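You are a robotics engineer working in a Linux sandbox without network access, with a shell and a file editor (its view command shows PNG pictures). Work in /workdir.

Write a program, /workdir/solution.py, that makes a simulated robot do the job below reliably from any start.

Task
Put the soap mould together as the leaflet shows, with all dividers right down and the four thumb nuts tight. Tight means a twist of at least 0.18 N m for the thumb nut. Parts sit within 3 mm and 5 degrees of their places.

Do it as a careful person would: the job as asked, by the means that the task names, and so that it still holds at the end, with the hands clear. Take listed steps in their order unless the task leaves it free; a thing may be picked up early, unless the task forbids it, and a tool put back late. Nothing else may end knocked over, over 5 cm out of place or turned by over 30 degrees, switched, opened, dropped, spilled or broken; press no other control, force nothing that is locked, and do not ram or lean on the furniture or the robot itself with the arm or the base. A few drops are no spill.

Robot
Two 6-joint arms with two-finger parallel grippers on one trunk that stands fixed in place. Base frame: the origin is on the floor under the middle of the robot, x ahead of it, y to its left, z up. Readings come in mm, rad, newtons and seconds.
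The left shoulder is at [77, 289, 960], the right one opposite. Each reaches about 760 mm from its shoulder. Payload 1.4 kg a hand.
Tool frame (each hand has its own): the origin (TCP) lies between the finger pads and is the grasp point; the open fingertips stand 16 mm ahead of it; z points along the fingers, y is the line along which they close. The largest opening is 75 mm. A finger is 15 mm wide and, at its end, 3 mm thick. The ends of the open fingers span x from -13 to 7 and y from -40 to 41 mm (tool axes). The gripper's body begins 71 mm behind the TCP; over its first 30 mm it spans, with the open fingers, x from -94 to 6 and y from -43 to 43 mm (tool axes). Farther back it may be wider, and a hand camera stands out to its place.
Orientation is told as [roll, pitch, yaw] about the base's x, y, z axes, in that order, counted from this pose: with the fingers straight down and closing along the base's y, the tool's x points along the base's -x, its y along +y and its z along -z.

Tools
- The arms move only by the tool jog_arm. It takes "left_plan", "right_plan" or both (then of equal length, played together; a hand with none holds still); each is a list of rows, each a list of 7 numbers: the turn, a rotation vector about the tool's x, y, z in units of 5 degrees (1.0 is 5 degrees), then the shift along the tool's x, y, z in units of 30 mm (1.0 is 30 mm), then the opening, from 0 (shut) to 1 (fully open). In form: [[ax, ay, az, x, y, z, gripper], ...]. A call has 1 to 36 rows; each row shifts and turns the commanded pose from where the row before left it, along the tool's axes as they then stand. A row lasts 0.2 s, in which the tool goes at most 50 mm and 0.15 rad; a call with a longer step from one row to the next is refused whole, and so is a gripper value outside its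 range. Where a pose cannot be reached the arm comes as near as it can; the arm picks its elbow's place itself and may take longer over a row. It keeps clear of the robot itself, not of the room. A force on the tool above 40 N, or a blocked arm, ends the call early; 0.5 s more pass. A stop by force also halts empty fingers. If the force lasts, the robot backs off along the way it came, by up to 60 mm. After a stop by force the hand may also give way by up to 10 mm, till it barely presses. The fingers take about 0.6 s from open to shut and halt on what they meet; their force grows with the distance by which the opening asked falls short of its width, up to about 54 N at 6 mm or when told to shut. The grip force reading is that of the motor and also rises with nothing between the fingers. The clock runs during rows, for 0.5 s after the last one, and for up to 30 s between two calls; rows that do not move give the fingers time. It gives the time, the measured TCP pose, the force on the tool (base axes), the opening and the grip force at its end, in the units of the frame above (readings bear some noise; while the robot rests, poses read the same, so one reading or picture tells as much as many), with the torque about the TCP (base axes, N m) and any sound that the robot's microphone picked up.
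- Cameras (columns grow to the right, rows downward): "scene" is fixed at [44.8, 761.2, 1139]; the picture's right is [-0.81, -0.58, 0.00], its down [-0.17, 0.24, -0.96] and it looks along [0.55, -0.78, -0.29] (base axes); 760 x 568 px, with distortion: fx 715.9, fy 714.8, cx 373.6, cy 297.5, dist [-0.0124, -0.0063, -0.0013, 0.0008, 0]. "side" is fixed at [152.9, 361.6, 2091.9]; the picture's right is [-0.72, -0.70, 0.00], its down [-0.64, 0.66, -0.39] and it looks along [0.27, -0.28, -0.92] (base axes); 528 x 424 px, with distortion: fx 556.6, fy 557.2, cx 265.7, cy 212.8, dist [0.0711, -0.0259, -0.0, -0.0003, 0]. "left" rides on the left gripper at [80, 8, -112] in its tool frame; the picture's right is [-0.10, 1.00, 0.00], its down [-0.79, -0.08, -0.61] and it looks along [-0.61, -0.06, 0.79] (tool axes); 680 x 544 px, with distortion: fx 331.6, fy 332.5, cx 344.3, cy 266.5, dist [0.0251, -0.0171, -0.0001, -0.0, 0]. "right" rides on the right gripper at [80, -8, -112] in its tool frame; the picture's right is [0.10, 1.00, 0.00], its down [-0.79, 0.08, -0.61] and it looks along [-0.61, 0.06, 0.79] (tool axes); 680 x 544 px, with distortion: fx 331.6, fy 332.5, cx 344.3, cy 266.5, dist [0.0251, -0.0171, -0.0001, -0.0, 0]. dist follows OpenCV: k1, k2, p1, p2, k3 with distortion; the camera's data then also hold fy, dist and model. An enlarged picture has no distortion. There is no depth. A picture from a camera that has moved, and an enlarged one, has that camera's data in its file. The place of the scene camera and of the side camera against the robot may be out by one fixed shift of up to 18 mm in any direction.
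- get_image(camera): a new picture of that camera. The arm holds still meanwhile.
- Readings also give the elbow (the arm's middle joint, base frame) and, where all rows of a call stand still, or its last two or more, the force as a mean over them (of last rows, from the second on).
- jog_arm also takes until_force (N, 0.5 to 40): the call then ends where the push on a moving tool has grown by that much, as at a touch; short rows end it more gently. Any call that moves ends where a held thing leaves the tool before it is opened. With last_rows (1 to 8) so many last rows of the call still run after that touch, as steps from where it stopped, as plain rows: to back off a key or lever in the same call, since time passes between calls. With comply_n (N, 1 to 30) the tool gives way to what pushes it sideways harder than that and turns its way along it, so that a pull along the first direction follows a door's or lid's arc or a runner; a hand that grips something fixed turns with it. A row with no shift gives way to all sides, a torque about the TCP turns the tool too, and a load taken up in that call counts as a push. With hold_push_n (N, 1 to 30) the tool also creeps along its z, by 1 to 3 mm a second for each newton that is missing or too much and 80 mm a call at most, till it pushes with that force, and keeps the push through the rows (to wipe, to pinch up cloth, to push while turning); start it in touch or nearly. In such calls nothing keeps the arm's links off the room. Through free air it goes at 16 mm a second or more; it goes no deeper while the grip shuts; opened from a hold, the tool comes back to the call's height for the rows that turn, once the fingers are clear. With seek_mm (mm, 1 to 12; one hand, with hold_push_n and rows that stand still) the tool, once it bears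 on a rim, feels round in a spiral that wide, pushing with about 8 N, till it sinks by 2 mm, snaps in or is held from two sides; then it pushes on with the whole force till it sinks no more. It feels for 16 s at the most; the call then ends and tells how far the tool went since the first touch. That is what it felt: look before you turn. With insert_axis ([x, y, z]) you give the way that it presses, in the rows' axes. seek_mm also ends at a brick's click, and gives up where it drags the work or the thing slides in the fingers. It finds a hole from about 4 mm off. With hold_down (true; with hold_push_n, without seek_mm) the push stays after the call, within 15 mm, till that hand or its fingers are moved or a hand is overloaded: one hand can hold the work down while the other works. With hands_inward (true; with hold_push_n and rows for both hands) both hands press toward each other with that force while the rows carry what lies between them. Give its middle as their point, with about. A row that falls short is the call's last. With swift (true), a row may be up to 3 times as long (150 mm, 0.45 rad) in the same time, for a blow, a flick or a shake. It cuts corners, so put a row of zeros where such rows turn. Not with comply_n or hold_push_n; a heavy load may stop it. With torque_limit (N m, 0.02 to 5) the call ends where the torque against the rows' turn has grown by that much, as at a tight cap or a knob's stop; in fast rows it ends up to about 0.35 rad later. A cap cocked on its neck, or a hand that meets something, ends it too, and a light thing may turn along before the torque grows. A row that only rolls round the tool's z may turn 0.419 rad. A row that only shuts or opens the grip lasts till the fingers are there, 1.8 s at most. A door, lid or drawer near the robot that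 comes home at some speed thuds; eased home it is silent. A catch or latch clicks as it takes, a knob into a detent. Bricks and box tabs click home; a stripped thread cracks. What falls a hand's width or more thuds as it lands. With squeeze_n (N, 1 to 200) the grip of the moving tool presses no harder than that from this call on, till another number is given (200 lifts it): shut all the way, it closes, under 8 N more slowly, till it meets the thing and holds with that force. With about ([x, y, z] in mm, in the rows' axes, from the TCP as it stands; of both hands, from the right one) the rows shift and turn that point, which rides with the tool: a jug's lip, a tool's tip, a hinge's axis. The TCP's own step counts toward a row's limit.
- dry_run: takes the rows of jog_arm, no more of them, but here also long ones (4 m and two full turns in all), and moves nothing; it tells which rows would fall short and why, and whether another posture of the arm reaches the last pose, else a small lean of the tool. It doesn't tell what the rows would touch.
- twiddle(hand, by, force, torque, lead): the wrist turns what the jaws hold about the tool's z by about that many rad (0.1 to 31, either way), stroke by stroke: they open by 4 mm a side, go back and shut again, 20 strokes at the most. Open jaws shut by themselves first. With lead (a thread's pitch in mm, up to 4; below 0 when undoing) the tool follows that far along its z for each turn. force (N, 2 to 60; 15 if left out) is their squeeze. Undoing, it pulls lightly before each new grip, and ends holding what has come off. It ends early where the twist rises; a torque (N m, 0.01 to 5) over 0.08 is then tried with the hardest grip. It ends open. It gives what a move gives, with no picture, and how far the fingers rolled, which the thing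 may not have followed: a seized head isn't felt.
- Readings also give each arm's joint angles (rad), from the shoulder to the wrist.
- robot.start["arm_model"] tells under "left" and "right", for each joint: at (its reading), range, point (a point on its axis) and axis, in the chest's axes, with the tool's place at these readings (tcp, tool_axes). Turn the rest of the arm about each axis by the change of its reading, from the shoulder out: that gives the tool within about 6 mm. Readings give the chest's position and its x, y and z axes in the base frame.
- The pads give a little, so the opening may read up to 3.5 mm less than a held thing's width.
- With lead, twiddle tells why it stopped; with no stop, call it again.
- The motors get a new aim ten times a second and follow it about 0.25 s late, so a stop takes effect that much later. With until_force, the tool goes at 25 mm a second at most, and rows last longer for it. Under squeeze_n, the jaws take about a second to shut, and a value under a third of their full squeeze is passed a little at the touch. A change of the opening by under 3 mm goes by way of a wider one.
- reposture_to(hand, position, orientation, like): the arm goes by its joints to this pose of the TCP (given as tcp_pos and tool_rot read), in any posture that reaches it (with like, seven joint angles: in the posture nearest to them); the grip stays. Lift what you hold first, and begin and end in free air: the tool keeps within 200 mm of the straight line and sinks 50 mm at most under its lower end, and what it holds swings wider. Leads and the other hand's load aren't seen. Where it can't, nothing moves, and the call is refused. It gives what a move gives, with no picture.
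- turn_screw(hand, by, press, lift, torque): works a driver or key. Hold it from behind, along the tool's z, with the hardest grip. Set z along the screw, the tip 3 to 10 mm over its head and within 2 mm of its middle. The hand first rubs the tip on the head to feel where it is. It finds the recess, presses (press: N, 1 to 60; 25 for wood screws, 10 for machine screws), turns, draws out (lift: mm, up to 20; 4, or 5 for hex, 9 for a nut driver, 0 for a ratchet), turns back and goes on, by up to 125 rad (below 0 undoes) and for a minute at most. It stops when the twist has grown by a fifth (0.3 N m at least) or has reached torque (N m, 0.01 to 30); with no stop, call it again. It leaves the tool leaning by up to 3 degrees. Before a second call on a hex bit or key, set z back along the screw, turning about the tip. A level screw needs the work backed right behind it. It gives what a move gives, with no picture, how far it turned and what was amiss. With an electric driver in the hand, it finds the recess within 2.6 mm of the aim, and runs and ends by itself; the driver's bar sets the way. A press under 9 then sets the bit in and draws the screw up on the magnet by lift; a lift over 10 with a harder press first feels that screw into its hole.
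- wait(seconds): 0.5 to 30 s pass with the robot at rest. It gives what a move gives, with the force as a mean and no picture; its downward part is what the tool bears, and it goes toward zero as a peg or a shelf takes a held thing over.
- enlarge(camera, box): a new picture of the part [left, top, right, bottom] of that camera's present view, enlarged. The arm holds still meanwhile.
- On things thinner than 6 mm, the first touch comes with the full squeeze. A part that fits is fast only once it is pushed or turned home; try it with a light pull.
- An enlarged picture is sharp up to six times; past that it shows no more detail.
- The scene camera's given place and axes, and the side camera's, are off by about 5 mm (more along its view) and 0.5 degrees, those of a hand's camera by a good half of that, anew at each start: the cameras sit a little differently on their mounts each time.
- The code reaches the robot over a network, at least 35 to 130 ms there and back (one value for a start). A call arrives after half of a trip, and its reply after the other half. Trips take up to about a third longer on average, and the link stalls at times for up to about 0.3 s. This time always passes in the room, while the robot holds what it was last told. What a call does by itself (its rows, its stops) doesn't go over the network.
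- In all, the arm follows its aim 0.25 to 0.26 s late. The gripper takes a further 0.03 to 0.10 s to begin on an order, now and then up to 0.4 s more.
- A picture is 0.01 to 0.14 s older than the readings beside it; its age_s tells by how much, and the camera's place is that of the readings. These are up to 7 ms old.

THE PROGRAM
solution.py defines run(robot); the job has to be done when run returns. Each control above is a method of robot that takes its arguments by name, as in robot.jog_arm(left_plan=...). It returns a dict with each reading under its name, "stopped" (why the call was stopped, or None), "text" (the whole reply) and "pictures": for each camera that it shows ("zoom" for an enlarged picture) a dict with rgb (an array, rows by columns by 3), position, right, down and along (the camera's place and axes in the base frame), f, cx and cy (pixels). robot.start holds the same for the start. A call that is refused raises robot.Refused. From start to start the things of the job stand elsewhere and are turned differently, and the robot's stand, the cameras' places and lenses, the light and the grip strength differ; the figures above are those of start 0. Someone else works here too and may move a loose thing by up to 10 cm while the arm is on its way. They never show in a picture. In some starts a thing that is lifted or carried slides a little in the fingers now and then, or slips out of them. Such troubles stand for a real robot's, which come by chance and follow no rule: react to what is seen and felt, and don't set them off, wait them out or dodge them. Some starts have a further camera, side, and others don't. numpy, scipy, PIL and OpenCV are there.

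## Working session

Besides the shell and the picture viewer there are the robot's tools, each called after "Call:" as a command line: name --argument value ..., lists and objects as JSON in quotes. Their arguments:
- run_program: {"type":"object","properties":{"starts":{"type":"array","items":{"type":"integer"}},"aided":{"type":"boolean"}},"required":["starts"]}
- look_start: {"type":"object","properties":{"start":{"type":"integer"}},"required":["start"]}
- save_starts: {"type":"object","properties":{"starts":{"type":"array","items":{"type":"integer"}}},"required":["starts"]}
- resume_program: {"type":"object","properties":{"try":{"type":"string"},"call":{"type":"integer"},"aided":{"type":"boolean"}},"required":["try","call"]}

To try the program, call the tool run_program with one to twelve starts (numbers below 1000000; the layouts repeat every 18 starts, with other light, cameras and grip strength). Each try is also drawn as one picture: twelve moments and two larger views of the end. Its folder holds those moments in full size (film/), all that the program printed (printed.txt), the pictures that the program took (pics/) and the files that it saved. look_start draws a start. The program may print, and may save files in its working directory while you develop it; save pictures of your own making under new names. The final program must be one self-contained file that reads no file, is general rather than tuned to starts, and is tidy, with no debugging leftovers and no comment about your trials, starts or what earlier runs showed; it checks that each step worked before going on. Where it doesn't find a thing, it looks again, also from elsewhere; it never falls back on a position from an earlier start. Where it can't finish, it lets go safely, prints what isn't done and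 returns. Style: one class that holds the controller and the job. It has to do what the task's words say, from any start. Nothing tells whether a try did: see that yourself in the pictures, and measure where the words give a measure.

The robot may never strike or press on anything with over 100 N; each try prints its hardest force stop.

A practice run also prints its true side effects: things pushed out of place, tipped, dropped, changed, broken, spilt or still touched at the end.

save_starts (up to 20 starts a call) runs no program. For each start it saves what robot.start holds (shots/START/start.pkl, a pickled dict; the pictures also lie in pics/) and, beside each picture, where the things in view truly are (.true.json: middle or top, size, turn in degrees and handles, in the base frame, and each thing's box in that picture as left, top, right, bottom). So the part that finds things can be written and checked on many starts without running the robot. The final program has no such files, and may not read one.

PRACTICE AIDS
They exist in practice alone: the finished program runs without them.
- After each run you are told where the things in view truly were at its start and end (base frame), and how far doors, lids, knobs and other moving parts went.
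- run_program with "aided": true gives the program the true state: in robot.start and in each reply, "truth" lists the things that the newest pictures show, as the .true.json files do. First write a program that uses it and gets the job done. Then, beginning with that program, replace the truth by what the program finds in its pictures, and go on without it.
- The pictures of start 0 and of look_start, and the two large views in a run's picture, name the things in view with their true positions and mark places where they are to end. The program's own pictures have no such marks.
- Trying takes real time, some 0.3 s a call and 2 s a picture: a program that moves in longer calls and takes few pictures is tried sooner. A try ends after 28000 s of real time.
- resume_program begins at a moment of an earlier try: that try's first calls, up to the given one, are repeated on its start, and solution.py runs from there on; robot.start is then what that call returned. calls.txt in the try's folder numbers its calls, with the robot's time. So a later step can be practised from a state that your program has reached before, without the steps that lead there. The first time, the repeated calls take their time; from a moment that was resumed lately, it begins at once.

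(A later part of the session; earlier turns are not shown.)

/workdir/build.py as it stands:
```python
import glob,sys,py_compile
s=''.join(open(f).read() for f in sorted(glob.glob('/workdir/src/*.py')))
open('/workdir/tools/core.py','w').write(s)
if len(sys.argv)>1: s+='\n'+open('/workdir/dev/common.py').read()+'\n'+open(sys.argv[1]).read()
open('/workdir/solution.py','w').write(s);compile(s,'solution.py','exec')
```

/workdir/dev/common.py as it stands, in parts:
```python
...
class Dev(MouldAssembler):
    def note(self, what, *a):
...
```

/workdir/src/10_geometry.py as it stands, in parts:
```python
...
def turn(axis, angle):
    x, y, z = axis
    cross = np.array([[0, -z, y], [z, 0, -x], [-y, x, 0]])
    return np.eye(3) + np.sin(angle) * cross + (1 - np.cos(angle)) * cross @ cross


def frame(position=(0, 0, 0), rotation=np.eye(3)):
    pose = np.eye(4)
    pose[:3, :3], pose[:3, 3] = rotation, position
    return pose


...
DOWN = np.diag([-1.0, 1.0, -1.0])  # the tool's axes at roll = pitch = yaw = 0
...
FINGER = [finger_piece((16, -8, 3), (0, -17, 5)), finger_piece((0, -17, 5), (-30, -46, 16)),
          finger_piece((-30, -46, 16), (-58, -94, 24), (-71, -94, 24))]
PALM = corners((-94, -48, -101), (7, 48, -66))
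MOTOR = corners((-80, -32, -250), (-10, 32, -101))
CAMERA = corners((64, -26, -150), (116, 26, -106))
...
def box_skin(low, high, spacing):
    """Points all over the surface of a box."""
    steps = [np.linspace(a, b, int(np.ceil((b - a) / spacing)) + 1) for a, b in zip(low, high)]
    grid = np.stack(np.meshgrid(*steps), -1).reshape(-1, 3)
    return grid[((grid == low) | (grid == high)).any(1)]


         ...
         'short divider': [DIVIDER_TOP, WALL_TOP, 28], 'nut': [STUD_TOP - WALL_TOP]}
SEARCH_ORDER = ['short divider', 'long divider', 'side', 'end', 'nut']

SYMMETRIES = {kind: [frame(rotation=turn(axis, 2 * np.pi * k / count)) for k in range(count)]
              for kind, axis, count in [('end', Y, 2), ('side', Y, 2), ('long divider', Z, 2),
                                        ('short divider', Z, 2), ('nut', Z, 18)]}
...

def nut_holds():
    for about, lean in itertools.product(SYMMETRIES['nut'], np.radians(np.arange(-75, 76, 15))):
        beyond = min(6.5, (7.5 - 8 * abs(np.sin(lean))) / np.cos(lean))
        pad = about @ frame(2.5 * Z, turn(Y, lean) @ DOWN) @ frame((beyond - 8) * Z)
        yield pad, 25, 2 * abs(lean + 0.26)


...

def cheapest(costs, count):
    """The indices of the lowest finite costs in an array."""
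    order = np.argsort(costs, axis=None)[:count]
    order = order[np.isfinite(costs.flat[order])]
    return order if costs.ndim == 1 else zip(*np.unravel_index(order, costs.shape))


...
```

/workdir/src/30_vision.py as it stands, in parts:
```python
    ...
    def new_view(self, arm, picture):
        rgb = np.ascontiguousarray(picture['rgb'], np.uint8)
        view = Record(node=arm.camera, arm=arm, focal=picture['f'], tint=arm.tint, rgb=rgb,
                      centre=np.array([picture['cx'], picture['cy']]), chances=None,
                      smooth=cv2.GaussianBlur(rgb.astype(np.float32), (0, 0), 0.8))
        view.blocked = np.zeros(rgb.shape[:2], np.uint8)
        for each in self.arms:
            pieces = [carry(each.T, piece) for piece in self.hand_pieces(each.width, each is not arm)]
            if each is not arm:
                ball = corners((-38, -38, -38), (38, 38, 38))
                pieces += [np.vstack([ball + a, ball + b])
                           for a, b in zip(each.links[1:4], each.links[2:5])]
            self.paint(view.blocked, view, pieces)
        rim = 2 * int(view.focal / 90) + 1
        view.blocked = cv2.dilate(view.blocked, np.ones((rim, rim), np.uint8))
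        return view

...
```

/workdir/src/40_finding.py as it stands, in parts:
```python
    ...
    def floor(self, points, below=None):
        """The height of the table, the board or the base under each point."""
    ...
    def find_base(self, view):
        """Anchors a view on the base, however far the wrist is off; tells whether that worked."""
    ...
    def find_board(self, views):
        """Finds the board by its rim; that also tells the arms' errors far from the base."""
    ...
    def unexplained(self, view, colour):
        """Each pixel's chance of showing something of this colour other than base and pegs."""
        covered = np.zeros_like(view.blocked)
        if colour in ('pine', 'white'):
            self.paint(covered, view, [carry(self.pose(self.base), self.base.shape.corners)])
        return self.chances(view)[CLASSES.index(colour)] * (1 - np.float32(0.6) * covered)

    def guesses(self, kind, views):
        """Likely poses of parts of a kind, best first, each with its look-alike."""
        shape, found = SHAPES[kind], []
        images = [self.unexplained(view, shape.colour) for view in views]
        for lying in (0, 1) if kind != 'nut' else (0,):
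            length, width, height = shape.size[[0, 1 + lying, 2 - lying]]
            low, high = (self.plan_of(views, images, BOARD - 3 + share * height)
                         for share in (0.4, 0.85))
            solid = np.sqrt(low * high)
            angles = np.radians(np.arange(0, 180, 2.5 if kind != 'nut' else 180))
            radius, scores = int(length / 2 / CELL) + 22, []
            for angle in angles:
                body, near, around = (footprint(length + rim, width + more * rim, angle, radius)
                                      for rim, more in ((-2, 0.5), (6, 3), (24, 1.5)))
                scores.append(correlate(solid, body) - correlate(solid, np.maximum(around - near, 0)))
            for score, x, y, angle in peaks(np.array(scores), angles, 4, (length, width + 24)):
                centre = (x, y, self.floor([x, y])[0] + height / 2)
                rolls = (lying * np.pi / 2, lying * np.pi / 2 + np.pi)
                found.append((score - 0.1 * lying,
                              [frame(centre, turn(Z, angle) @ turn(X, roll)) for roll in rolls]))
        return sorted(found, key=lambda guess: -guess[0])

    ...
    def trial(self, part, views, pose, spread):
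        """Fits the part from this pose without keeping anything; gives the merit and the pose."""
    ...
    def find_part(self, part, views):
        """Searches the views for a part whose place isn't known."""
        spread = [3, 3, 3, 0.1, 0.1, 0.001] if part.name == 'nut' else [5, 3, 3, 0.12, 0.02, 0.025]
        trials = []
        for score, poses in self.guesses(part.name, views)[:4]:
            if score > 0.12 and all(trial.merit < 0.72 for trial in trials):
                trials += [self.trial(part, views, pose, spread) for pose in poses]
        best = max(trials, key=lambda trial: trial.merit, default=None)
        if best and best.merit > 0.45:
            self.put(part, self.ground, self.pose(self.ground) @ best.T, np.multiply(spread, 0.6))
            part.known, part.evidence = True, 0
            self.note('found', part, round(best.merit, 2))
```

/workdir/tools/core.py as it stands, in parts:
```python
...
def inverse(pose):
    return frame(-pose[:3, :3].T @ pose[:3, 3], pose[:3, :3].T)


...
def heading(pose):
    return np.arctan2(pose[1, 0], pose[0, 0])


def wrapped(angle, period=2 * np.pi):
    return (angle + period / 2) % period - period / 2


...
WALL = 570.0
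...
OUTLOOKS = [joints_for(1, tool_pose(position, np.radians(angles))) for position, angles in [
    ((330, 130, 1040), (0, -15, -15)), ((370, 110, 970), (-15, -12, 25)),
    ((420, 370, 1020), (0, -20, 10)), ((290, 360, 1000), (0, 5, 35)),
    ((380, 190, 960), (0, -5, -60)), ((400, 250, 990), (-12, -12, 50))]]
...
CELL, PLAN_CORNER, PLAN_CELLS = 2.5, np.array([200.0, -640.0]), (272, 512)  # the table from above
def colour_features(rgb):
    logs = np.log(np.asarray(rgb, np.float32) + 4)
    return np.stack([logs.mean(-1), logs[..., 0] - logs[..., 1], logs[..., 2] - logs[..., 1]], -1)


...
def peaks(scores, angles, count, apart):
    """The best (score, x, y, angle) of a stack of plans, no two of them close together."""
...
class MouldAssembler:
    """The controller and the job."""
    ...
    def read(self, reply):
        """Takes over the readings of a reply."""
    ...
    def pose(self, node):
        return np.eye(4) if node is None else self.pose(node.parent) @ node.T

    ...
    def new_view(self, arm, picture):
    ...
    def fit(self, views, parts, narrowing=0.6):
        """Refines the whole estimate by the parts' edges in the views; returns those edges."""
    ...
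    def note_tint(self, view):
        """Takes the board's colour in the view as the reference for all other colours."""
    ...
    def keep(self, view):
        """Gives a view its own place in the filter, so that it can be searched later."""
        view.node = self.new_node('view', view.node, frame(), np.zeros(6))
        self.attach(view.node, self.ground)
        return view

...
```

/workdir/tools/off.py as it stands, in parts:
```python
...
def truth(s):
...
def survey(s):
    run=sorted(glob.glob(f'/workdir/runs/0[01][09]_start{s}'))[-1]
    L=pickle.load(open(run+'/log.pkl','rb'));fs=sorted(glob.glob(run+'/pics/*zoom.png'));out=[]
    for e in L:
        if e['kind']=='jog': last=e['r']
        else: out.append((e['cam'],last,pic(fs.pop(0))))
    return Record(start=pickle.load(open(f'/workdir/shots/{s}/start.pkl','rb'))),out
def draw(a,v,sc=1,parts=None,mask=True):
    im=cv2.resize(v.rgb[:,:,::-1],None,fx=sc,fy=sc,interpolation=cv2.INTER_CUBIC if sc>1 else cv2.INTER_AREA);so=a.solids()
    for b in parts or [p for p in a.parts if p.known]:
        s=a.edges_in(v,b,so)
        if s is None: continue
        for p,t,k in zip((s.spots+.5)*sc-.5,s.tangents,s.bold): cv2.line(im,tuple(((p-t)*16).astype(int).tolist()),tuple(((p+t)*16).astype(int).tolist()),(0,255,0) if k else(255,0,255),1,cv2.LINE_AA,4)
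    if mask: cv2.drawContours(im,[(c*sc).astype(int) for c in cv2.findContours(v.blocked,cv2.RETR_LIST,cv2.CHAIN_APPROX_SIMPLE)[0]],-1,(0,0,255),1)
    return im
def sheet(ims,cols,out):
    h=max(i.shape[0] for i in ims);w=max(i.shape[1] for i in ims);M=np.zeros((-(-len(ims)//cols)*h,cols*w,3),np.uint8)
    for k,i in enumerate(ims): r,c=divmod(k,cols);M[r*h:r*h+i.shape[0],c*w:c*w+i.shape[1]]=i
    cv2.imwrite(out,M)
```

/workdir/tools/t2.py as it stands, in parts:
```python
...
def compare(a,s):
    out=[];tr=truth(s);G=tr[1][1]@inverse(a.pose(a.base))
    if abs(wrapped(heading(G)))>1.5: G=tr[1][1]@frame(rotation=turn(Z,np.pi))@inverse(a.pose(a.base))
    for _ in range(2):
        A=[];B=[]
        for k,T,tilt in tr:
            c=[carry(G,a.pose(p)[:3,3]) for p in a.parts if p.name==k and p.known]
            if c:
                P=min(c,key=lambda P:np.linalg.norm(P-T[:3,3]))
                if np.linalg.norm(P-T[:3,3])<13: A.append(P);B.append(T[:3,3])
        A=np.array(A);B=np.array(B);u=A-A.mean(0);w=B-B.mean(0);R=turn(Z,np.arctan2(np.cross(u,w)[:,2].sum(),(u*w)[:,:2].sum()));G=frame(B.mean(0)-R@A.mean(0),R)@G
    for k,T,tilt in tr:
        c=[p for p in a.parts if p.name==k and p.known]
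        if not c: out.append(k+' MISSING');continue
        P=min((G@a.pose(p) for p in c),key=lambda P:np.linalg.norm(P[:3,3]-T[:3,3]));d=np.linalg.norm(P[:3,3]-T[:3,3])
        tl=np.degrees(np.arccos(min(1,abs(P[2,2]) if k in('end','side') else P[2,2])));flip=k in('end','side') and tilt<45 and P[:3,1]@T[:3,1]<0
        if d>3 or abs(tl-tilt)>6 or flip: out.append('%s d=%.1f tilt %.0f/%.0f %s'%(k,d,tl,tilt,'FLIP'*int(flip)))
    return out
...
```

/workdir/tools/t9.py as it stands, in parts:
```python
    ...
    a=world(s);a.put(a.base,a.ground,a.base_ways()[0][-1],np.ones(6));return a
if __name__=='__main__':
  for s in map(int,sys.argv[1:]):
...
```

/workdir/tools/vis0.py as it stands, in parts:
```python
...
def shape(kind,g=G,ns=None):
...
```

```bash
cd /workdir && python3 - <<'EOF'
def sub(p,a,b,n=1):
    s=open(p).read()
    assert s.count(a)>=1,(p,a)
    open(p,'w').write(s.replace(a,b) if n==0 else s.replace(a,b,n))
g='src/10_geometry.py'
sub(g,'''    for about, lean in itertools.product(SYMMETRIES['nut'], np.radians(np.arange(-75, 76, 15))):
        beyond = min(6.5, (7.5 - 8 * abs(np.sin(lean))) / np.cos(lean))
        pad = about @ frame(2.5 * Z, turn(Y, lean) @ DOWN) @ frame((beyond - 8) * Z)
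        yield pad, 25, 2 * abs(lean + 0.26)
''','''    for about, lean in itertools.product(SYMMETRIES['nut'], np.radians(np.arange(-180, 180, 15))):
        room = (7.5 if np.cos(lean) > 0 else 4.5) - 8 * abs(np.sin(lean))  # under the fingertips
        beyond = np.clip(room / max(abs(np.cos(lean)), 0.1), 3, 6.5)
        pad = about @ frame(2.5 * Z, turn(Y, lean) @ DOWN) @ frame((beyond - 8) * Z)
        yield pad, 25, 2 * min(abs(lean + 0.26), abs(abs(lean) - np.pi) + 0.5)
''')
sub(g,'''def nut_holds():''','''def hand_skin(width):
    """Points all over a hand that is open this wide."""
    finger = np.vstack([np.linspace(a, b, 5) for piece in FINGER for a, b in itertools.combinations(piece, 2)])
    finger = np.unique((finger / 2).round() * 2, axis=0) + width / 2 * Y
    return np.vstack([finger, finger * [1, -1, 1], *[box_skin(box[0], box[-1], 20) for box in (PALM, MOTOR, CAMERA)]])


def nut_holds():''')
sub(g,'''def cheapest(costs, count):''','''def resting_turns(kind, lying):
    """The ways in which a part may rest on a level face, the likeliest first."""
    if kind != 'nut':
        return [turn(X, (lying + half) * np.pi / 2) for half in (0, 2)]
    tilted = [turn(Z, k * np.pi / 4) @ turn(X, tilt) for tilt in (0.76, np.pi / 2) for k in range(8)]
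    return [np.eye(3), turn(X, np.pi), *tilted]


def cheapest(costs, count):''')
sub(g,'''SEARCH_ORDER =''','''NUT_OPENING, TIGHT = 37.0, 0.29  # mm; N m, well over the least twist that counts as tight
SEARCH_ORDER =''')

f='src/40_finding.py'
sub(f,'''                centre = (x, y, self.floor([x, y])[0] + height / 2)
                rolls = (lying * np.pi / 2, lying * np.pi / 2 + np.pi)
                found.append((score - 0.1 * lying,
                              [frame(centre, turn(Z, angle) @ turn(X, roll)) for roll in rolls]))
''','''                poses = [frame((x, y, self.floor([x, y])[0] - (shape.corners @ rest[2]).min()),
                               turn(Z, angle) @ rest) for rest in resting_turns(kind, lying)]
                found.append((score - 0.1 * lying, poses))
''')
sub(f,'''"""Likely poses of parts of a kind, best first, each with its look-alike."""''','''"""Likely places of parts of a kind, best first, each with the poses that it may stand for."""''')
sub(f,'''        spread = [3, 3, 3, 0.1, 0.1, 0.001] if part.name == 'nut' else [5, 3, 3, 0.12, 0.02, 0.025]
        trials = []
        for score, poses in self.guesses(part.name, views)[:4]:
            if score > 0.12 and all(trial.merit < 0.72 for trial in trials):
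                trials += [self.trial(part, views, pose, spread) for pose in poses]
''','''        spread = [3, 3, 3, 0.15, 0.15, 0.001] if part.name == 'nut' else [5, 3, 3, 0.12, 0.02, 0.025]
        trials = []
        for score, poses in self.guesses(part.name, views)[:4]:
            if score > 0.12 and all(trial.merit < 0.72 for trial in trials):
                trials += [self.trial(part, views, pose, spread) for pose in poses]
                self.note('trials', part, score, np.array([trial.merit for trial in trials[-len(poses):]]))
''')
EOF
python3 build.py && cat > tools/t11.py <<'EOF'
# replays the survey dataset through the finder, prints nut hypotheses
from off import *
USE=[int(x) for x in sys.argv[1].split(',')]
MouldAssembler.note=lambda s,w,*a: print('   ',w,*[getattr(x,'name',x) for x in a]) if w in('trials','found') and a[0].name=='nut' else None
def scan(s):
    robot,S=survey(s);a=MouldAssembler(robot);V=[];ok={}
    for n in [k+7*h for k in USE for h in(0,1)]:
        h,r,p=S[n];a.read(r);arm=getattr(a,h);v=a.new_view(arm,p)
        if not ok.get(h):
            ok[h]=arm.anchored=a.find_base(v)
            if not ok[h]: continue
        else: a.note_tint(v);a.fit([v],[p for p in a.parts if p.known])
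        V.append(a.keep(v))
        if len(V)>=4 and not a.board.known:
            a.find_board(V)
            for v in V: a.note_tint(v)
    return a,V
if __name__=='__main__':
  for s in map(int,sys.argv[2:]):
    a,V=scan(s);t=time.time();print('==',s,[(T[:3,3].round(),tl) for k,T,tl in truth(s) if k=='nut'])
    for p in sorted(a.kit,key=lambda p:SEARCH_ORDER.index(p.name)):
        a.find_part(p,V)
        if p.name=='nut': print('      ',a.pose(p)[:3,3].round(),np.degrees(np.arccos(a.pose(p)[2,2])).round())
    print(time.time()-t)
EOF
OMP_NUM_THREADS=1 python3 tools/t11.py 0,1,2,3 12 14 15 0
```

```text
== 12 [(array([ 426., -287.,  755.]), 0), (array([ 445., -208.,  755.]), 0), (array([ 466., -358.,  755.]), 0), (array([ 509., -474.,  752.]), 90)]
    trials nut 0.79596996 [0.89 0.78 0.65 0.65 0.57 0.75 0.75 0.82 0.79 0.74 0.67 0.67 0.74 0.65 0.73 0.76 0.78 0.65]
    found nut 0.89
       [ 461. -361.  754.] 2.0
    trials nut 0.7931328 [0.87 0.76 0.65 0.63 0.56 0.68 0.69 0.75 0.76 0.73 0.65 0.57 0.62 0.6  0.67 0.69 0.68 0.59]
    found nut 0.87
       [ 421. -290.  754.] 1.0
    trials nut 0.7878589 [0.87 0.74 0.73 0.77 0.64 0.67 0.69 0.78 0.74 0.71 0.67 0.71 0.68 0.68 0.69 0.72 0.71 0.67]
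    found nut 0.87
       [ 439. -211.  754.] 3.0
    trials nut 0.606259 [0.31 0.25 0.27 0.32 0.31 0.32 0.32 0.28 0.29 0.31 0.28 0.33 0.26 0.3  0.31 0.29 0.3  0.31]
    trials nut 0.5527855 [0.23 0.3  0.24 0.22 0.32 0.26 0.3  0.29 0.32 0.29 0.29 0.3  0.24 0.25 0.24 0.3  0.27 0.33]
    trials nut 0.5298165 [0.3  0.26 0.31 0.27 0.34 0.33 0.32 0.29 0.27 0.31 0.29 0.33 0.25 0.31 0.29 0.35 0.31 0.28]
    trials nut 0.527176 [0.26 0.29 0.31 0.29 0.33 0.32 0.31 0.25 0.27 0.26 0.31 0.3  0.35 0.26 0.27 0.31 0.26 0.31]
       [442.   6. 780.] 0.0
28.286088705062866
== 14 [(array([ 389., -190.,  755.]), 0), (array([427., -89., 755.]), 0), (array([ 444., -229.,  755.]), 0), (array([ 453., -347.,  751.]), 42)]
    trials nut 0.7565434 [0.87 0.73 0.66 0.66 0.6  0.77 0.82 0.79 0.82 0.78 0.68 0.72 0.73 0.71 0.72 0.77 0.77 0.74]
    found nut 0.87
       [423. -84. 754.] 2.0
    trials nut 0.7193947 [0.62 0.51 0.42 0.47 0.43 0.55 0.56 0.54 0.56 0.57 0.5  0.73 0.51 0.45 0.54 0.63 0.57 0.49]
    found nut 0.73
       [ 442. -223.  756.] 94.0
    trials nut 0.6796997 [0.75 0.6  0.62 0.63 0.62 0.66 0.67 0.62 0.61 0.7  0.6  0.67 0.62 0.61 0.64 0.55 0.58 0.59]
    found nut 0.75
       [ 384. -183.  755.] 2.0
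    trials nut 0.5234456 [0.43 0.46 0.57 0.38 0.3  0.39 0.35 0.42 0.38 0.42 0.53 0.3  0.37 0.33 0.42 0.39 0.41 0.37]
    trials nut 0.47588325 [0.35 0.2  0.29 0.23 0.31 0.32 0.32 0.44 0.31 0.3  0.22 0.26 0.32 0.35 0.3  0.34 0.31 0.29]
    trials nut 0.4505852 [0.2  0.21 0.2  0.16 0.16 0.1  0.14 0.08 0.2  0.14 0.19 0.14 0.15 0.17 0.2  0.16 0.14 0.22]
    trials nut 0.43647122 [0.47 0.43 0.49 0.44 0.44 0.5  0.48 0.49 0.42 0.47 0.42 0.5  0.48 0.54 0.53 0.5  0.56 0.43]
    found nut 0.57
       [ 450. -339.  751.] 46.0
29.424153804779053
== 15 [(array([ 514., -239.,  755.]), 0), (array([ 514., -119.,  755.]), 0), (array([ 521., -362.,  752.]), 90), (array([ 533., -177.,  755.]), 0)]
    trials nut 0.77127284 [0.7  0.64 0.54 0.46 0.43 0.51 0.49 0.58 0.56 0.53 0.56 0.46 0.36 0.54 0.63 0.52 0.5  0.69]
    trials nut 0.7529781 [0.46 0.58 0.73 0.45 0.52 0.43 0.46 0.72 0.51 0.62 0.57 0.5  0.39 0.57 0.52 0.54 0.5  0.7 ]
    found nut 0.73
       [ 521. -186.  756.] 43.0
    trials nut 0.77127284 [0.7  0.64 0.54 0.46 0.43 0.51 0.49 0.58 0.56 0.53 0.56 0.46 0.36 0.54 0.63 0.52 0.5  0.69]
    trials nut 0.73914874 [0.51 0.63 0.7  0.51 0.55 0.37 0.47 0.53 0.51 0.58 0.54 0.55 0.41 0.68 0.53 0.57 0.48 0.54]
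    trials nut 0.5298848 [0.36 0.4  0.35 0.3  0.33 0.32 0.26 0.31 0.31 0.34 0.38 0.36 0.37 0.3  0.34 0.3  0.42 0.29]
    trials nut 0.46092987 [0.17 0.13 0.1  0.18 0.21 0.26 0.18 0.24 0.12 0.12 0.1  0.21 0.2  0.19 0.2  0.19 0.2  0.13]
    found nut 0.7
       [ 501. -248.  757.] 41.0
    trials nut 0.77127284 [0.7  0.64 0.54 0.46 0.43 0.51 0.49 0.58 0.56 0.53 0.56 0.46 0.36 0.54 0.63 0.52 0.5  0.69]
    trials nut 0.5298848 [0.36 0.4  0.35 0.3  0.33 0.32 0.26 0.31 0.31 0.34 0.38 0.36 0.37 0.3  0.34 0.3  0.42 0.29]
    trials nut 0.46092987 [0.17 0.13 0.1  0.18 0.21 0.26 0.18 0.24 0.12 0.12 0.1  0.21 0.2  0.19 0.2  0.19 0.2  0.13]
    trials nut 0.45344824 [0.3  0.26 0.34 0.27 0.27 0.32 0.35 0.31 0.28 0.31 0.33 0.29 0.27 0.26 0.31 0.27 0.29 0.26]
    found nut 0.7
       [ 502. -121.  752.] 1.0
    trials nut 0.5298848 [0.36 0.4  0.35 0.3  0.33 0.32 0.26 0.31 0.31 0.34 0.38 0.36 0.37 0.3  0.34 0.3  0.42 0.29]
    trials nut 0.46092987 [0.17 0.13 0.1  0.18 0.21 0.26 0.18 0.24 0.12 0.12 0.1  0.21 0.2  0.19 0.2  0.19 0.2  0.13]
    trials nut 0.45344824 [0.3  0.26 0.34 0.27 0.27 0.32 0.35 0.31 0.28 0.31 0.33 0.29 0.27 0.26 0.31 0.27 0.29 0.26]
    trials nut 0.44731563 [0.41 0.4  0.33 0.38 0.42 0.32 0.27 0.42 0.41 0.48 0.46 0.41 0.56 0.35 0.44 0.44 0.52 0.43]
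    found nut 0.56
       [347. 385. 752.] 90.0
36.38494157791138
== 0 [(array([ 501., -227.,  755.]), 0), (array([ 527., -391.,  755.]), 0), (array([ 527., -179.,  755.]), 0), (array([ 576., -446.,  748.]), 0)]
    trials nut 0.8050567 [0.89 0.77 0.8  0.74 0.59 0.55 0.68 0.85 0.79 0.8  0.76 0.71 0.71 0.77 0.75 0.76 0.78 0.82]
    found nut 0.89
       [ 524. -178.  754.] 2.0
    trials nut 0.76480937 [0.86 0.75 0.54 0.59 0.56 0.73 0.74 0.8  0.77 0.73 0.66 0.64 0.72 0.6  0.72 0.75 0.75 0.61]
    found nut 0.86
       [ 524. -391.  754.] 3.0
    trials nut 0.70969576 [0.87 0.68 0.72 0.65 0.61 0.56 0.66 0.69 0.65 0.67 0.63 0.55 0.68 0.69 0.63 0.57 0.75 0.71]
    found nut 0.87
       [ 498. -227.  754.] 3.0
    trials nut 0.61207485 [0.71 0.63 0.54 0.53 0.47 0.58 0.59 0.66 0.65 0.6  0.58 0.55 0.61 0.47 0.54 0.61 0.64 0.52]
    trials nut 0.5465491 [0.18 0.15 0.11 0.16 0.21 0.22 0.2  0.24 0.18 0.16 0.17 0.15 0.21 0.2  0.22 0.2  0.16 0.15]
    trials nut 0.45598593 [0.04 0.07 0.12 0.02 0.05 0.01 0.05 0.02 0.07 0.02 0.05 0.02 0.02 0.   0.06 0.03 0.02 0.01]
    trials nut 0.44816852 [0.34 0.3  0.27 0.31 0.26 0.3  0.36 0.34 0.33 0.29 0.27 0.21 0.24 0.22 0.26 0.27 0.16 0.25]
    found nut 0.71
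       [ 570. -444.  748.] 5.0
25.369301557540894
```

```bash
cd /workdir && cat > tools/t12.py <<'EOF'
from t11 import *
MouldAssembler.note=lambda *a:None
ims=[]
for s in map(int,sys.argv[2:]):
    a,V=scan(s)
    for p in sorted(a.kit,key=lambda p:SEARCH_ORDER.index(p.name)):
        if p.name!='nut': a.find_part(p,V)
    ims+=[draw(a,v,.62,mask=False) for v in V if v.arm.side<0]
sheet(ims,4,'v/a.jpg')
EOF
OMP_NUM_THREADS=1 python3 tools/t12.py 0,1,2,3 12 15 14; grep -n "POSES\|poses *=" -A8 runs/010_start12/solution.py | head -30
```

```text
(no output)
```

View /workdir/v/a.jpg

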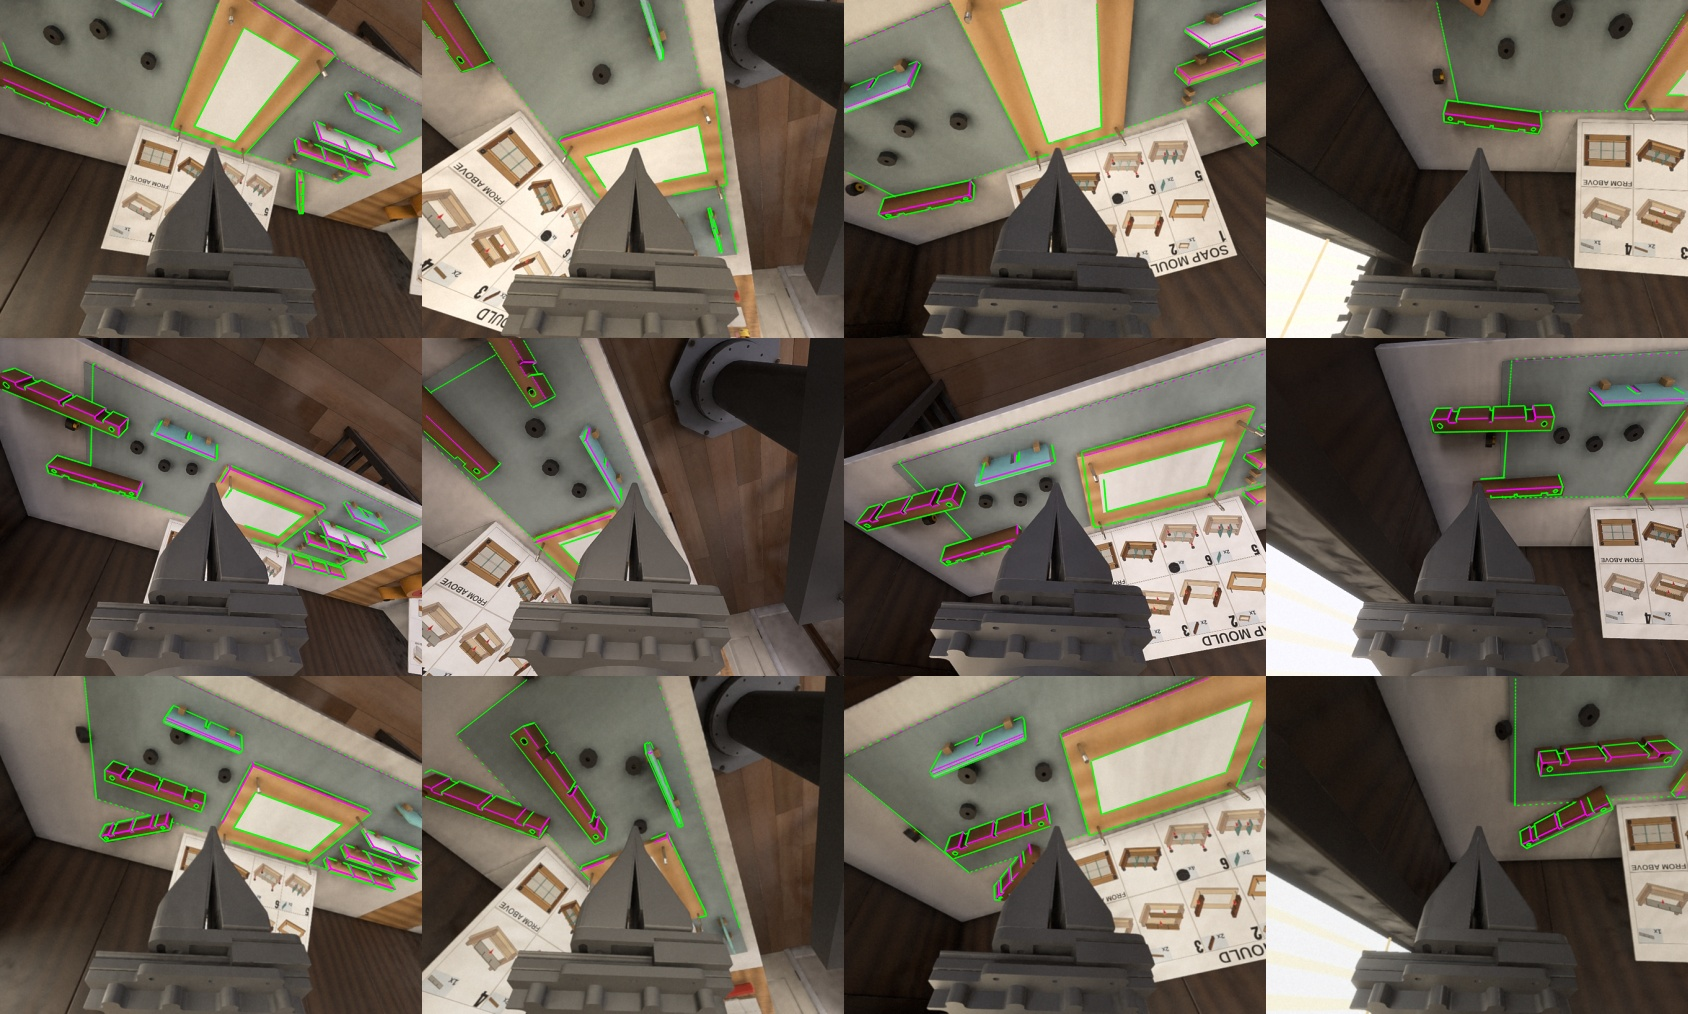

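```bash
cd /workdir && tail -32 runs/010_start12/solution.py | cut -c1-220; cat tools/t7.py | head -30
```

```text
    return r
def axes(h,q):
    "joint points and axes in base frame"
    s=SG[h];p=q[1]+q[2]+q[3]-np.pi;A=Rz(-s*q[0]);o=np.array([60,300*s,960.])
    p2=o+A@[20,0,0];p3=p2+A@Ry(q[1])@[0,0,264];p4=p3+A@Ry(q[1]+q[2]-np.pi/2)@[245,0,60];p5=p4+A@Ry(p)@[0,0,-74]
    R=A@Ry(p)@Rx(s*(q[4]-np.pi/2))
    return np.array([o,p2,p3,p4,p5,p5]),np.array([[0,0,-s],A[:,1],A[:,1],A[:,1],s*A@Ry(p)[:,0],s*R[:,2]])
def grav(h,q):
    P,A=axes(h,q);T=fk(h,q)
    C=[(P[1]+P[2])/2,(P[2]+P[3])/2,(P[3]+P[4])/2,P[4],tf_(T,[-44,0,-100])];m=[1.47,.98,.47,.4,.9];tau=np.zeros(6)
    for j in range(1,6):
        for k in range(j-1,5): tau[j]+=A[j]@np.cross(C[k]-P[j],[0,0,-9.81*m[k]])/1000
    return tau
def tf_(T,p): return T[:3,:3]@p+T[:3,3]
np.set_printoptions(suppress=True,linewidth=200,precision=1)
def path(d,h,Q,**k):
    rows=[];A=d.cmd[h]
    for q in Q: B=fk(h,q);rows+=rows_to(A,B,d.g[h],45,.14);A=B
    r=d.r.jog_arm(**{h+'_plan':rows},**k);d.cmd[h]=A;d.last=r;d.rec('jog',r,hand=h,qc=Q[-1]);return r
def qm(d,h): return np.array(d.last[h+'_joint angles'])[J]
SURVEY=[((330,120,1040),(0,-15,-15)),((380,190,960),(0,-5,-60)),((370,70,970),(-15,-12,25)),((420,370,1020),(0,-20,10)),((290,360,1000),(0,5,35)),((400,250,990),(-12,-12,50)),((320,310,1040),(0,-15,0))]
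def run(robot):
    d=Dev(robot)
    def P(h,k):
        p,a=SURVEY[k];s=SG[h];return ik(h,mk([p[0],p[1]*s,p[2]],[a[0]*s,a[1],a[2]*s]))
    for h in SG: goq(d,h,P(h,-1),g=0)
    for h in SG:
        for k in range(len(SURVEY)):
            r=goq(d,h,P(h,k),still=2)
            if 'leant' in r['text'] or r['stopped']: print(h,k,r['text'][:200])
            r=d.zoom(h,[0,0,680,420])
    d.save()
from off import *
def world(s):
    robot,S=survey(s);a=MouldAssembler(robot);tr=truth(s);left=list(a.parts)
    for k,T,tilt in tr:
        p=[p for p in left if p.name==k][0];left.remove(p);a.put(p,a.ground,T@frame(rotation=turn(X,np.radians(tilt)*(tilt>8))),np.ones(6));p.known=True
    return a
if __name__=='__main__':
  for s in range(18):
    a=world(s);t=time.time();clouds={arm:a.obstacles(arm,[a.base],False) for arm in a.arms}
    for n,poses in enumerate(a.base_ways()):
        ways=[[a.stud_way(arm,st,poses,clouds[arm]) for st in STUDS] for arm in a.arms]
        pairs=[(l,r) for l,r in itertools.product(*ways) if l and r and min(x[1,3]-y[1,3] for x,y in zip(l.tools,r.tools))>150]
        if pairs: break
    cloud=np.vstack([carry(a.pose(p),p.shape.skin) for p in a.parts if p is not a.base])
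    print(s,n,a.pose(a.base)[:2,3],poses[-1][:2,3],'%.0f'%np.degrees(wrapped(heading(poses[-1])-heading(a.pose(a.base)))),[(l.cost.round(2),r.cost.round(2)) for l,r in pairs],'gap %.0f'%min(box_distance(carry(inverse(p),cloud),np.array([[(-140,-100,-99),(140,100,99)]])) for p in poses),round(time.time()-t,1))
```

```bash
cd /workdir && python3 - <<'EOF'
def sub(p,a,b,n=1):
    s=open(p).read()
    assert s.count(a)>=1,(p,a)
    open(p,'w').write(s.replace(a,b) if n==0 else s.replace(a,b,n))
f='src/40_finding.py'
sub(f,'''        """Each pixel's chance of showing something of this colour other than base and pegs."""
        covered = np.zeros_like(view.blocked)
''','''        """Each pixel's chance of showing something of this colour other than the base."""
        if colour == 'black':  # shade is as dark as a nut, so go by the contrast with what is around
            if view.specks is None:
                features = colour_features(view.smooth) - view.tint.astype(np.float32)
                size = int(view.focal / 6)
                depth = cv2.morphologyEx(features[..., 0].copy(), cv2.MORPH_BLACKHAT, np.ones((size, size)))
                warmth = features[..., 1] - features[..., 2]
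                view.specks = np.clip((depth - 0.3) / 0.3, 0, 1) * np.clip((0.55 - warmth) / 0.15, 0, 1)
            return view.specks
        covered = np.zeros_like(view.blocked)
''')
sub(f,'''        images = [self.unexplained(view, shape.colour) for view in views]
''','''        images = [self.unexplained(view, shape.colour) for view in views]
        cells = PLAN_CORNER + CELL * np.moveaxis(np.indices(PLAN_CELLS), 0, -1)
        board = self.pose(self.board)
        right, back = np.moveaxis((cells - board[:2, 3]) @ board[:2, :2], -1, 0)
        on_table = (right < WALL - 15) & (-160 < back) & (back < np.where(abs(right) < 225, 160, 290))
''')
sub(f,"peaks(np.array(scores), angles, 4, (length, width + 24))","peaks(on_table * scores, angles, 4, (length, width + 24))")
sub(f,'''                trials += [self.trial(part, views, pose, spread) for pose in poses]
                self.note('trials', part, score, np.array([trial.merit for trial in trials[-len(poses):]]))
''','''                trials += [self.trial(part, views, pose, spread) for pose in poses[:2]]
                if all(trial.merit < 0.75 for trial in trials):
                    trials += [self.trial(part, views, pose, spread) for pose in poses[2:]]
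                self.note('trials', part, score, poses[0][:2, 3], np.array([trial.merit for trial in trials[-len(poses):]]))
''')
sub('src/30_vision.py',"chances=None,\n","chances=None, specks=None,\n")
EOF
python3 build.py; cat > tools/t13.py <<'EOF'
# real survey() replayed on the dataset
from off import *
import re
MAP=[0,2,3,4,1,5]
class Replay(MouldAssembler):
    verbose=False
    def travel_both(s,goals):
        k=MAP[[i for i,o in enumerate(OUTLOOKS) if o is goals[s.left]][0]];s.now={}
        r={}
        for h,n in (('left',k),('right',k+7)):
            _,rr,p=s.S[n];r.update({x:y for x,y in rr.items() if x.startswith(h)});s.now[h]=p
        s.read(r)
    def photograph(s,arm,points=None): return s.new_view(arm,s.now[arm.name])
    def note(s,w,*a):
        if w=='look': s.log.append('%s%.2f/%d'%(a[0].name[0],*a[1].seen.get(s.base,(0,0))))
        elif w in('shaken','anchor'): s.log.append(w)
        elif s.verbose and w in('trials','found') and a[0].name=='nut': print('   ',w,*[getattr(x,'name',x) for x in a])
def compare(a,s):
    out=[];tr=truth(s);G=tr[1][1]@inverse(a.pose(a.base))
    if abs(wrapped(heading(G)))>1.5: G=tr[1][1]@frame(rotation=turn(Z,np.pi))@inverse(a.pose(a.base))
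    for k,T,tilt in tr:
        c=[p for p in a.parts if p.name==k and p.known]
        if not c: out.append(k+' MISSING');continue
        P=min((G@a.pose(p) for p in c),key=lambda P:np.linalg.norm(P[:3,3]-T[:3,3]));d=np.linalg.norm(P[:3,3]-T[:3,3])
        tl=np.degrees(np.arccos(min(1,abs(P[2,2]) if k in('end','side') else P[2,2])));flip=k in('end','side') and tilt<45 and P[:3,1]@T[:3,1]<0
        if d>8 or abs(tl-tilt)>10 or flip: out.append('%s d=%.1f tilt %.0f/%.0f %s'%(k,d,tl,tilt,'FLIP'*int(flip)))
    return out
def replay(s,order=(0,1,2,3)):
    robot,S=survey(s);a=Replay(robot);a.S=S;a.log=[];return a,a.survey(order)
if __name__=='__main__':
    Replay.verbose=len(sys.argv)<=5
    for s in map(int,sys.argv[1:]):
        t=time.time();a,V=replay(s);print(s,'%.0fs'%(time.time()-t),' '.join(a.log),compare(a,s),flush=True)
EOF
cat > tools/all.sh <<'EOF'
export OMP_NUM_THREADS=1
python3 tools/$1.py 0 1 2 3 4 5 6 7 8 > v/o1.txt 2>&1 & python3 tools/$1.py 9 10 11 12 13 14 15 16 17 > v/o2.txt 2>&1; wait; cat v/o1.txt v/o2.txt
EOF
sh tools/all.sh t13
```

```text
0 27s l0.96/332 r0.96/349 l0.98/204 r0.94/175 l0.96/165 r0.91/112 []
1 25s l0.96/329 r0.98/378 l0.97/157 shaken r0.93/26 l0.97/224 r0.00/0 []
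2 30s l0.93/415 r0.95/372 l0.92/153 r0.90/156 l0.89/124 r0.90/134 []
3 25s l0.95/264 r0.97/369 l0.97/210 r0.95/171 l0.97/155 r0.95/119 []
4 25s l0.95/408 r0.96/382 l0.94/158 r0.95/170 l0.97/138 r0.95/148 []
5 24s l0.96/291 r0.97/423 l0.97/159 r0.91/95 l0.97/164 r0.93/104 []
6 25s l0.96/304 r0.95/417 shaken l0.98/192 r0.88/29 l0.97/207 r0.83/41 []
7 30s l0.96/439 r0.94/271 l0.94/97 r0.94/236 l0.97/106 r0.93/206 []
8 27s l0.97/374 r0.96/369 l0.95/226 r0.61/8 l0.93/246 r0.00/0 []
9 28s l0.96/322 r0.97/382 l0.96/165 shaken r0.93/26 l0.97/222 r0.96/31 []
10 35s l0.97/417 r0.98/337 l0.93/132 shaken r0.31/14 l0.96/229 shaken r0.95/8 ['nut d=3.9 tilt 85/0 ', 'nut d=3.6 tilt 85/0 ']
11 25s l0.94/385 r0.93/309 l0.95/131 r0.92/178 l0.93/66 r0.88/173 []
12 28s l0.95/365 r0.98/293 shaken l0.99/41 r0.88/75 l0.99/50 r0.93/88 ['nut d=123.2 tilt 2/90 ']
13 25s l0.96/378 r0.96/344 l0.96/214 r0.94/176 l0.97/170 r0.94/110 []
14 27s l0.97/433 r0.95/365 l0.96/172 shaken r0.40/13 l0.96/207 shaken r0.00/0 []
15 35s l0.97/308 r0.81/409 l0.97/291 r0.88/120 l0.95/250 shaken r0.80/48 ['nut d=122.2 tilt 1/90 ']
16 33s l0.91/316 r0.95/400 shaken l0.94/201 shaken r0.91/35 shaken l0.87/224 r0.83/52 ['nut d=3.4 tilt 87/0 ']
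17 27s l0.95/270 r0.93/396 l0.96/242 r0.86/77 l0.93/220 r0.80/54 []
```

```bash
cd /workdir && export OMP_NUM_THREADS=1; (python3 tools/t13.py 10 16 > v/o1.txt & python3 tools/t13.py 12 15 > v/o2.txt; wait; cat v/o1.txt v/o2.txt | cut -c1-170); cat > tools/t14.py <<'EOF'
from t13 import *
ims=[]
for s in map(int,sys.argv[1:]):
    a,V=replay(s);R=[v for v in V if v.arm.side<0]
    ims+=[v.rgb[:,:,::-1] for v in R[2:]]+[cv2.cvtColor((a.unexplained(v,'black')*255).astype(np.uint8),cv2.COLOR_GRAY2BGR) for v in R[2:]]
sheet([cv2.resize(i,None,fx=.62,fy=.62) for i in ims],4,'v/a.jpg')
EOF
python3 tools/t14.py 12 15 10
```

```text
    trials nut 0.8834453 [ 417.5 -250. ] [0.83 0.76]
    found nut 0.83
    trials nut 0.8263899 [ 375. -270.] [0.89 0.7 ]
    found nut 0.89
    trials nut 0.807341 [ 405.  -192.5] [0.61 0.49 0.62 0.55 0.43 0.49 0.62 0.47 0.45 0.6  0.55 0.63 0.44 0.35 0.51 0.58 0.43 0.47]
    trials nut 0.70941055 [ 375.  -122.5] [0.57 0.3  0.42 0.46 0.43 0.48 0.42 0.31 0.37 0.3  0.45 0.57 0.41 0.44 0.44 0.33 0.33 0.28]
    trials nut 0.6559503 [457.5 337.5] [0.27 0.22 0.27 0.25 0.33 0.3  0.27 0.29 0.2  0.32 0.25 0.25 0.22 0.21 0.28 0.23 0.24 0.24]
    trials nut 0.65512216 [455.  372.5] [0.18 0.2  0.23 0.23 0.27 0.24 0.27 0.17 0.26 0.23 0.22 0.23 0.2  0.19 0.26 0.26 0.24 0.21]
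    found nut 0.63
    trials nut 0.7097355 [ 375.  -122.5] [0.57 0.3  0.41 0.46 0.43 0.49 0.43 0.31 0.37 0.3  0.45 0.57 0.41 0.44 0.44 0.35 0.33 0.28]
    trials nut 0.6588492 [455.  377.5] [0.18 0.21 0.27 0.25 0.29 0.25 0.26 0.25 0.2  0.28 0.2  0.2  0.2  0.22 0.28 0.24 0.25 0.21]
    trials nut 0.6578646 [457.5 327.5] [0.27 0.27 0.24 0.24 0.34 0.3  0.31 0.29 0.2  0.32 0.29 0.22 0.23 0.23 0.3  0.28 0.25 0.27]
    trials nut 0.58006144 [457.5 300. ] [0.36 0.39 0.3  0.33 0.35 0.29 0.33 0.34 0.32 0.37 0.34 0.31 0.25 0.31 0.43 0.35 0.3  0.38]
    found nut 0.57
10 37s l0.97/417 r0.98/337 l0.93/132 shaken r0.31/14 l0.96/229 shaken r0.95/8 ['nut d=3.9 tilt 85/0 ', 'nut d=3.6 tilt 85/0 ']
    trials nut 0.8765548 [ 417.5 -185. ] [0.84 0.73]
    found nut 0.84
    trials nut 0.83991265 [ 420. -245.] [0.89 0.78]
    found nut 0.89
    trials nut 0.8835283 [ 400. -285.] [0.87 0.78]
    found nut 0.87
    trials nut 0.74613374 [ 375.  -122.5] [0.44 0.49 0.48 0.46 0.36 0.39 0.39 0.33 0.26 0.39 0.49 0.5  0.48 0.4  0.35 0.38 0.32 0.33]
    trials nut 0.6144026 [460.  287.5] [0.42 0.3  0.31 0.29 0.32 0.31 0.29 0.4  0.36 0.35 0.38 0.25 0.35 0.26 0.36 0.37 0.41 0.34]
    trials nut 0.5691093 [462.5 372.5] [0.25 0.28 0.32 0.3  0.38 0.29 0.26 0.32 0.31 0.38 0.36 0.25 0.29 0.25 0.3  0.32 0.27 0.29]
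    trials nut 0.56438786 [462.5 322.5] [0.24 0.26 0.32 0.32 0.37 0.28 0.33 0.36 0.35 0.4  0.37 0.25 0.3  0.26 0.42 0.37 0.28 0.3 ]
    found nut 0.5
16 31s l0.91/316 r0.95/400 shaken l0.94/201 shaken r0.91/35 shaken l0.87/224 r0.83/52 ['nut d=3.4 tilt 87/0 ']
    trials nut 0.89645094 [ 462.5 -360. ] [0.92 0.82]
    found nut 0.92
    trials nut 0.89101183 [ 440. -210.] [0.91 0.79]
    found nut 0.91
    trials nut 0.8854039 [ 422.5 -287.5] [0.85 0.72]
    found nut 0.85
    trials nut 0.63250786 [467.5 215. ] [0.26 0.26 0.31 0.27 0.44 0.29 0.34 0.31 0.33 0.34 0.41 0.25 0.27 0.27 0.34 0.32 0.32 0.32]
    trials nut 0.61135787 [467.5 285. ] [0.23 0.21 0.3  0.26 0.37 0.27 0.23 0.28 0.26 0.29 0.22 0.22 0.24 0.24 0.33 0.24 0.3  0.24]
    trials nut 0.61009526 [467.5 245. ] [0.23 0.23 0.28 0.26 0.34 0.28 0.27 0.32 0.22 0.29 0.31 0.26 0.23 0.24 0.36 0.25 0.23 0.28]
    trials nut 0.55952173 [467.5 322.5] [0.25 0.28 0.33 0.29 0.34 0.23 0.29 0.31 0.27 0.3  0.27 0.2  0.26 0.21 0.35 0.28 0.28 0.24]
12 31s l0.95/365 r0.98/293 shaken l0.99/41 r0.88/75 l0.99/50 r0.93/88 ['nut d=123.2 tilt 2/90 ']
    trials nut 0.8921528 [ 497.5 -127.5] [0.9 0.8]
    found nut 0.9
    trials nut 0.8844635 [ 515.  -187.5] [0.92 0.81]
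    found nut 0.92
    trials nut 0.87446046 [ 497.5 -250. ] [0.86 0.83]
    found nut 0.86
    trials nut 0.5923255 [547.5 277.5] [0.24 0.33 0.42 0.44 0.41 0.32 0.21 0.44 0.36 0.52 0.48 0.42 0.31 0.41 0.47 0.54 0.45 0.42]
    trials nut 0.4058702 [577.5 490. ] [0.29 0.37 0.28 0.24 0.17 0.29 0.37 0.26 0.29 0.31 0.31 0.23 0.25 0.24 0.34 0.32 0.25 0.28]
    trials nut 0.3867618 [ 497.5 -385. ] [0.42 0.34 0.39 0.32 0.4  0.35 0.35 0.41 0.45 0.37 0.31 0.31 0.33 0.43 0.42 0.33 0.36 0.34]
    trials nut 0.3834111 [497.5 310. ] [0.2  0.17 0.25 0.24 0.3  0.25 0.21 0.19 0.18 0.27 0.17 0.22 0.2  0.16 0.21 0.18 0.17 0.17]
    found nut 0.54
15 34s l0.97/308 r0.81/409 l0.97/291 r0.88/120 l0.95/250 shaken r0.80/48 ['nut d=122.2 tilt 1/90 ']
```

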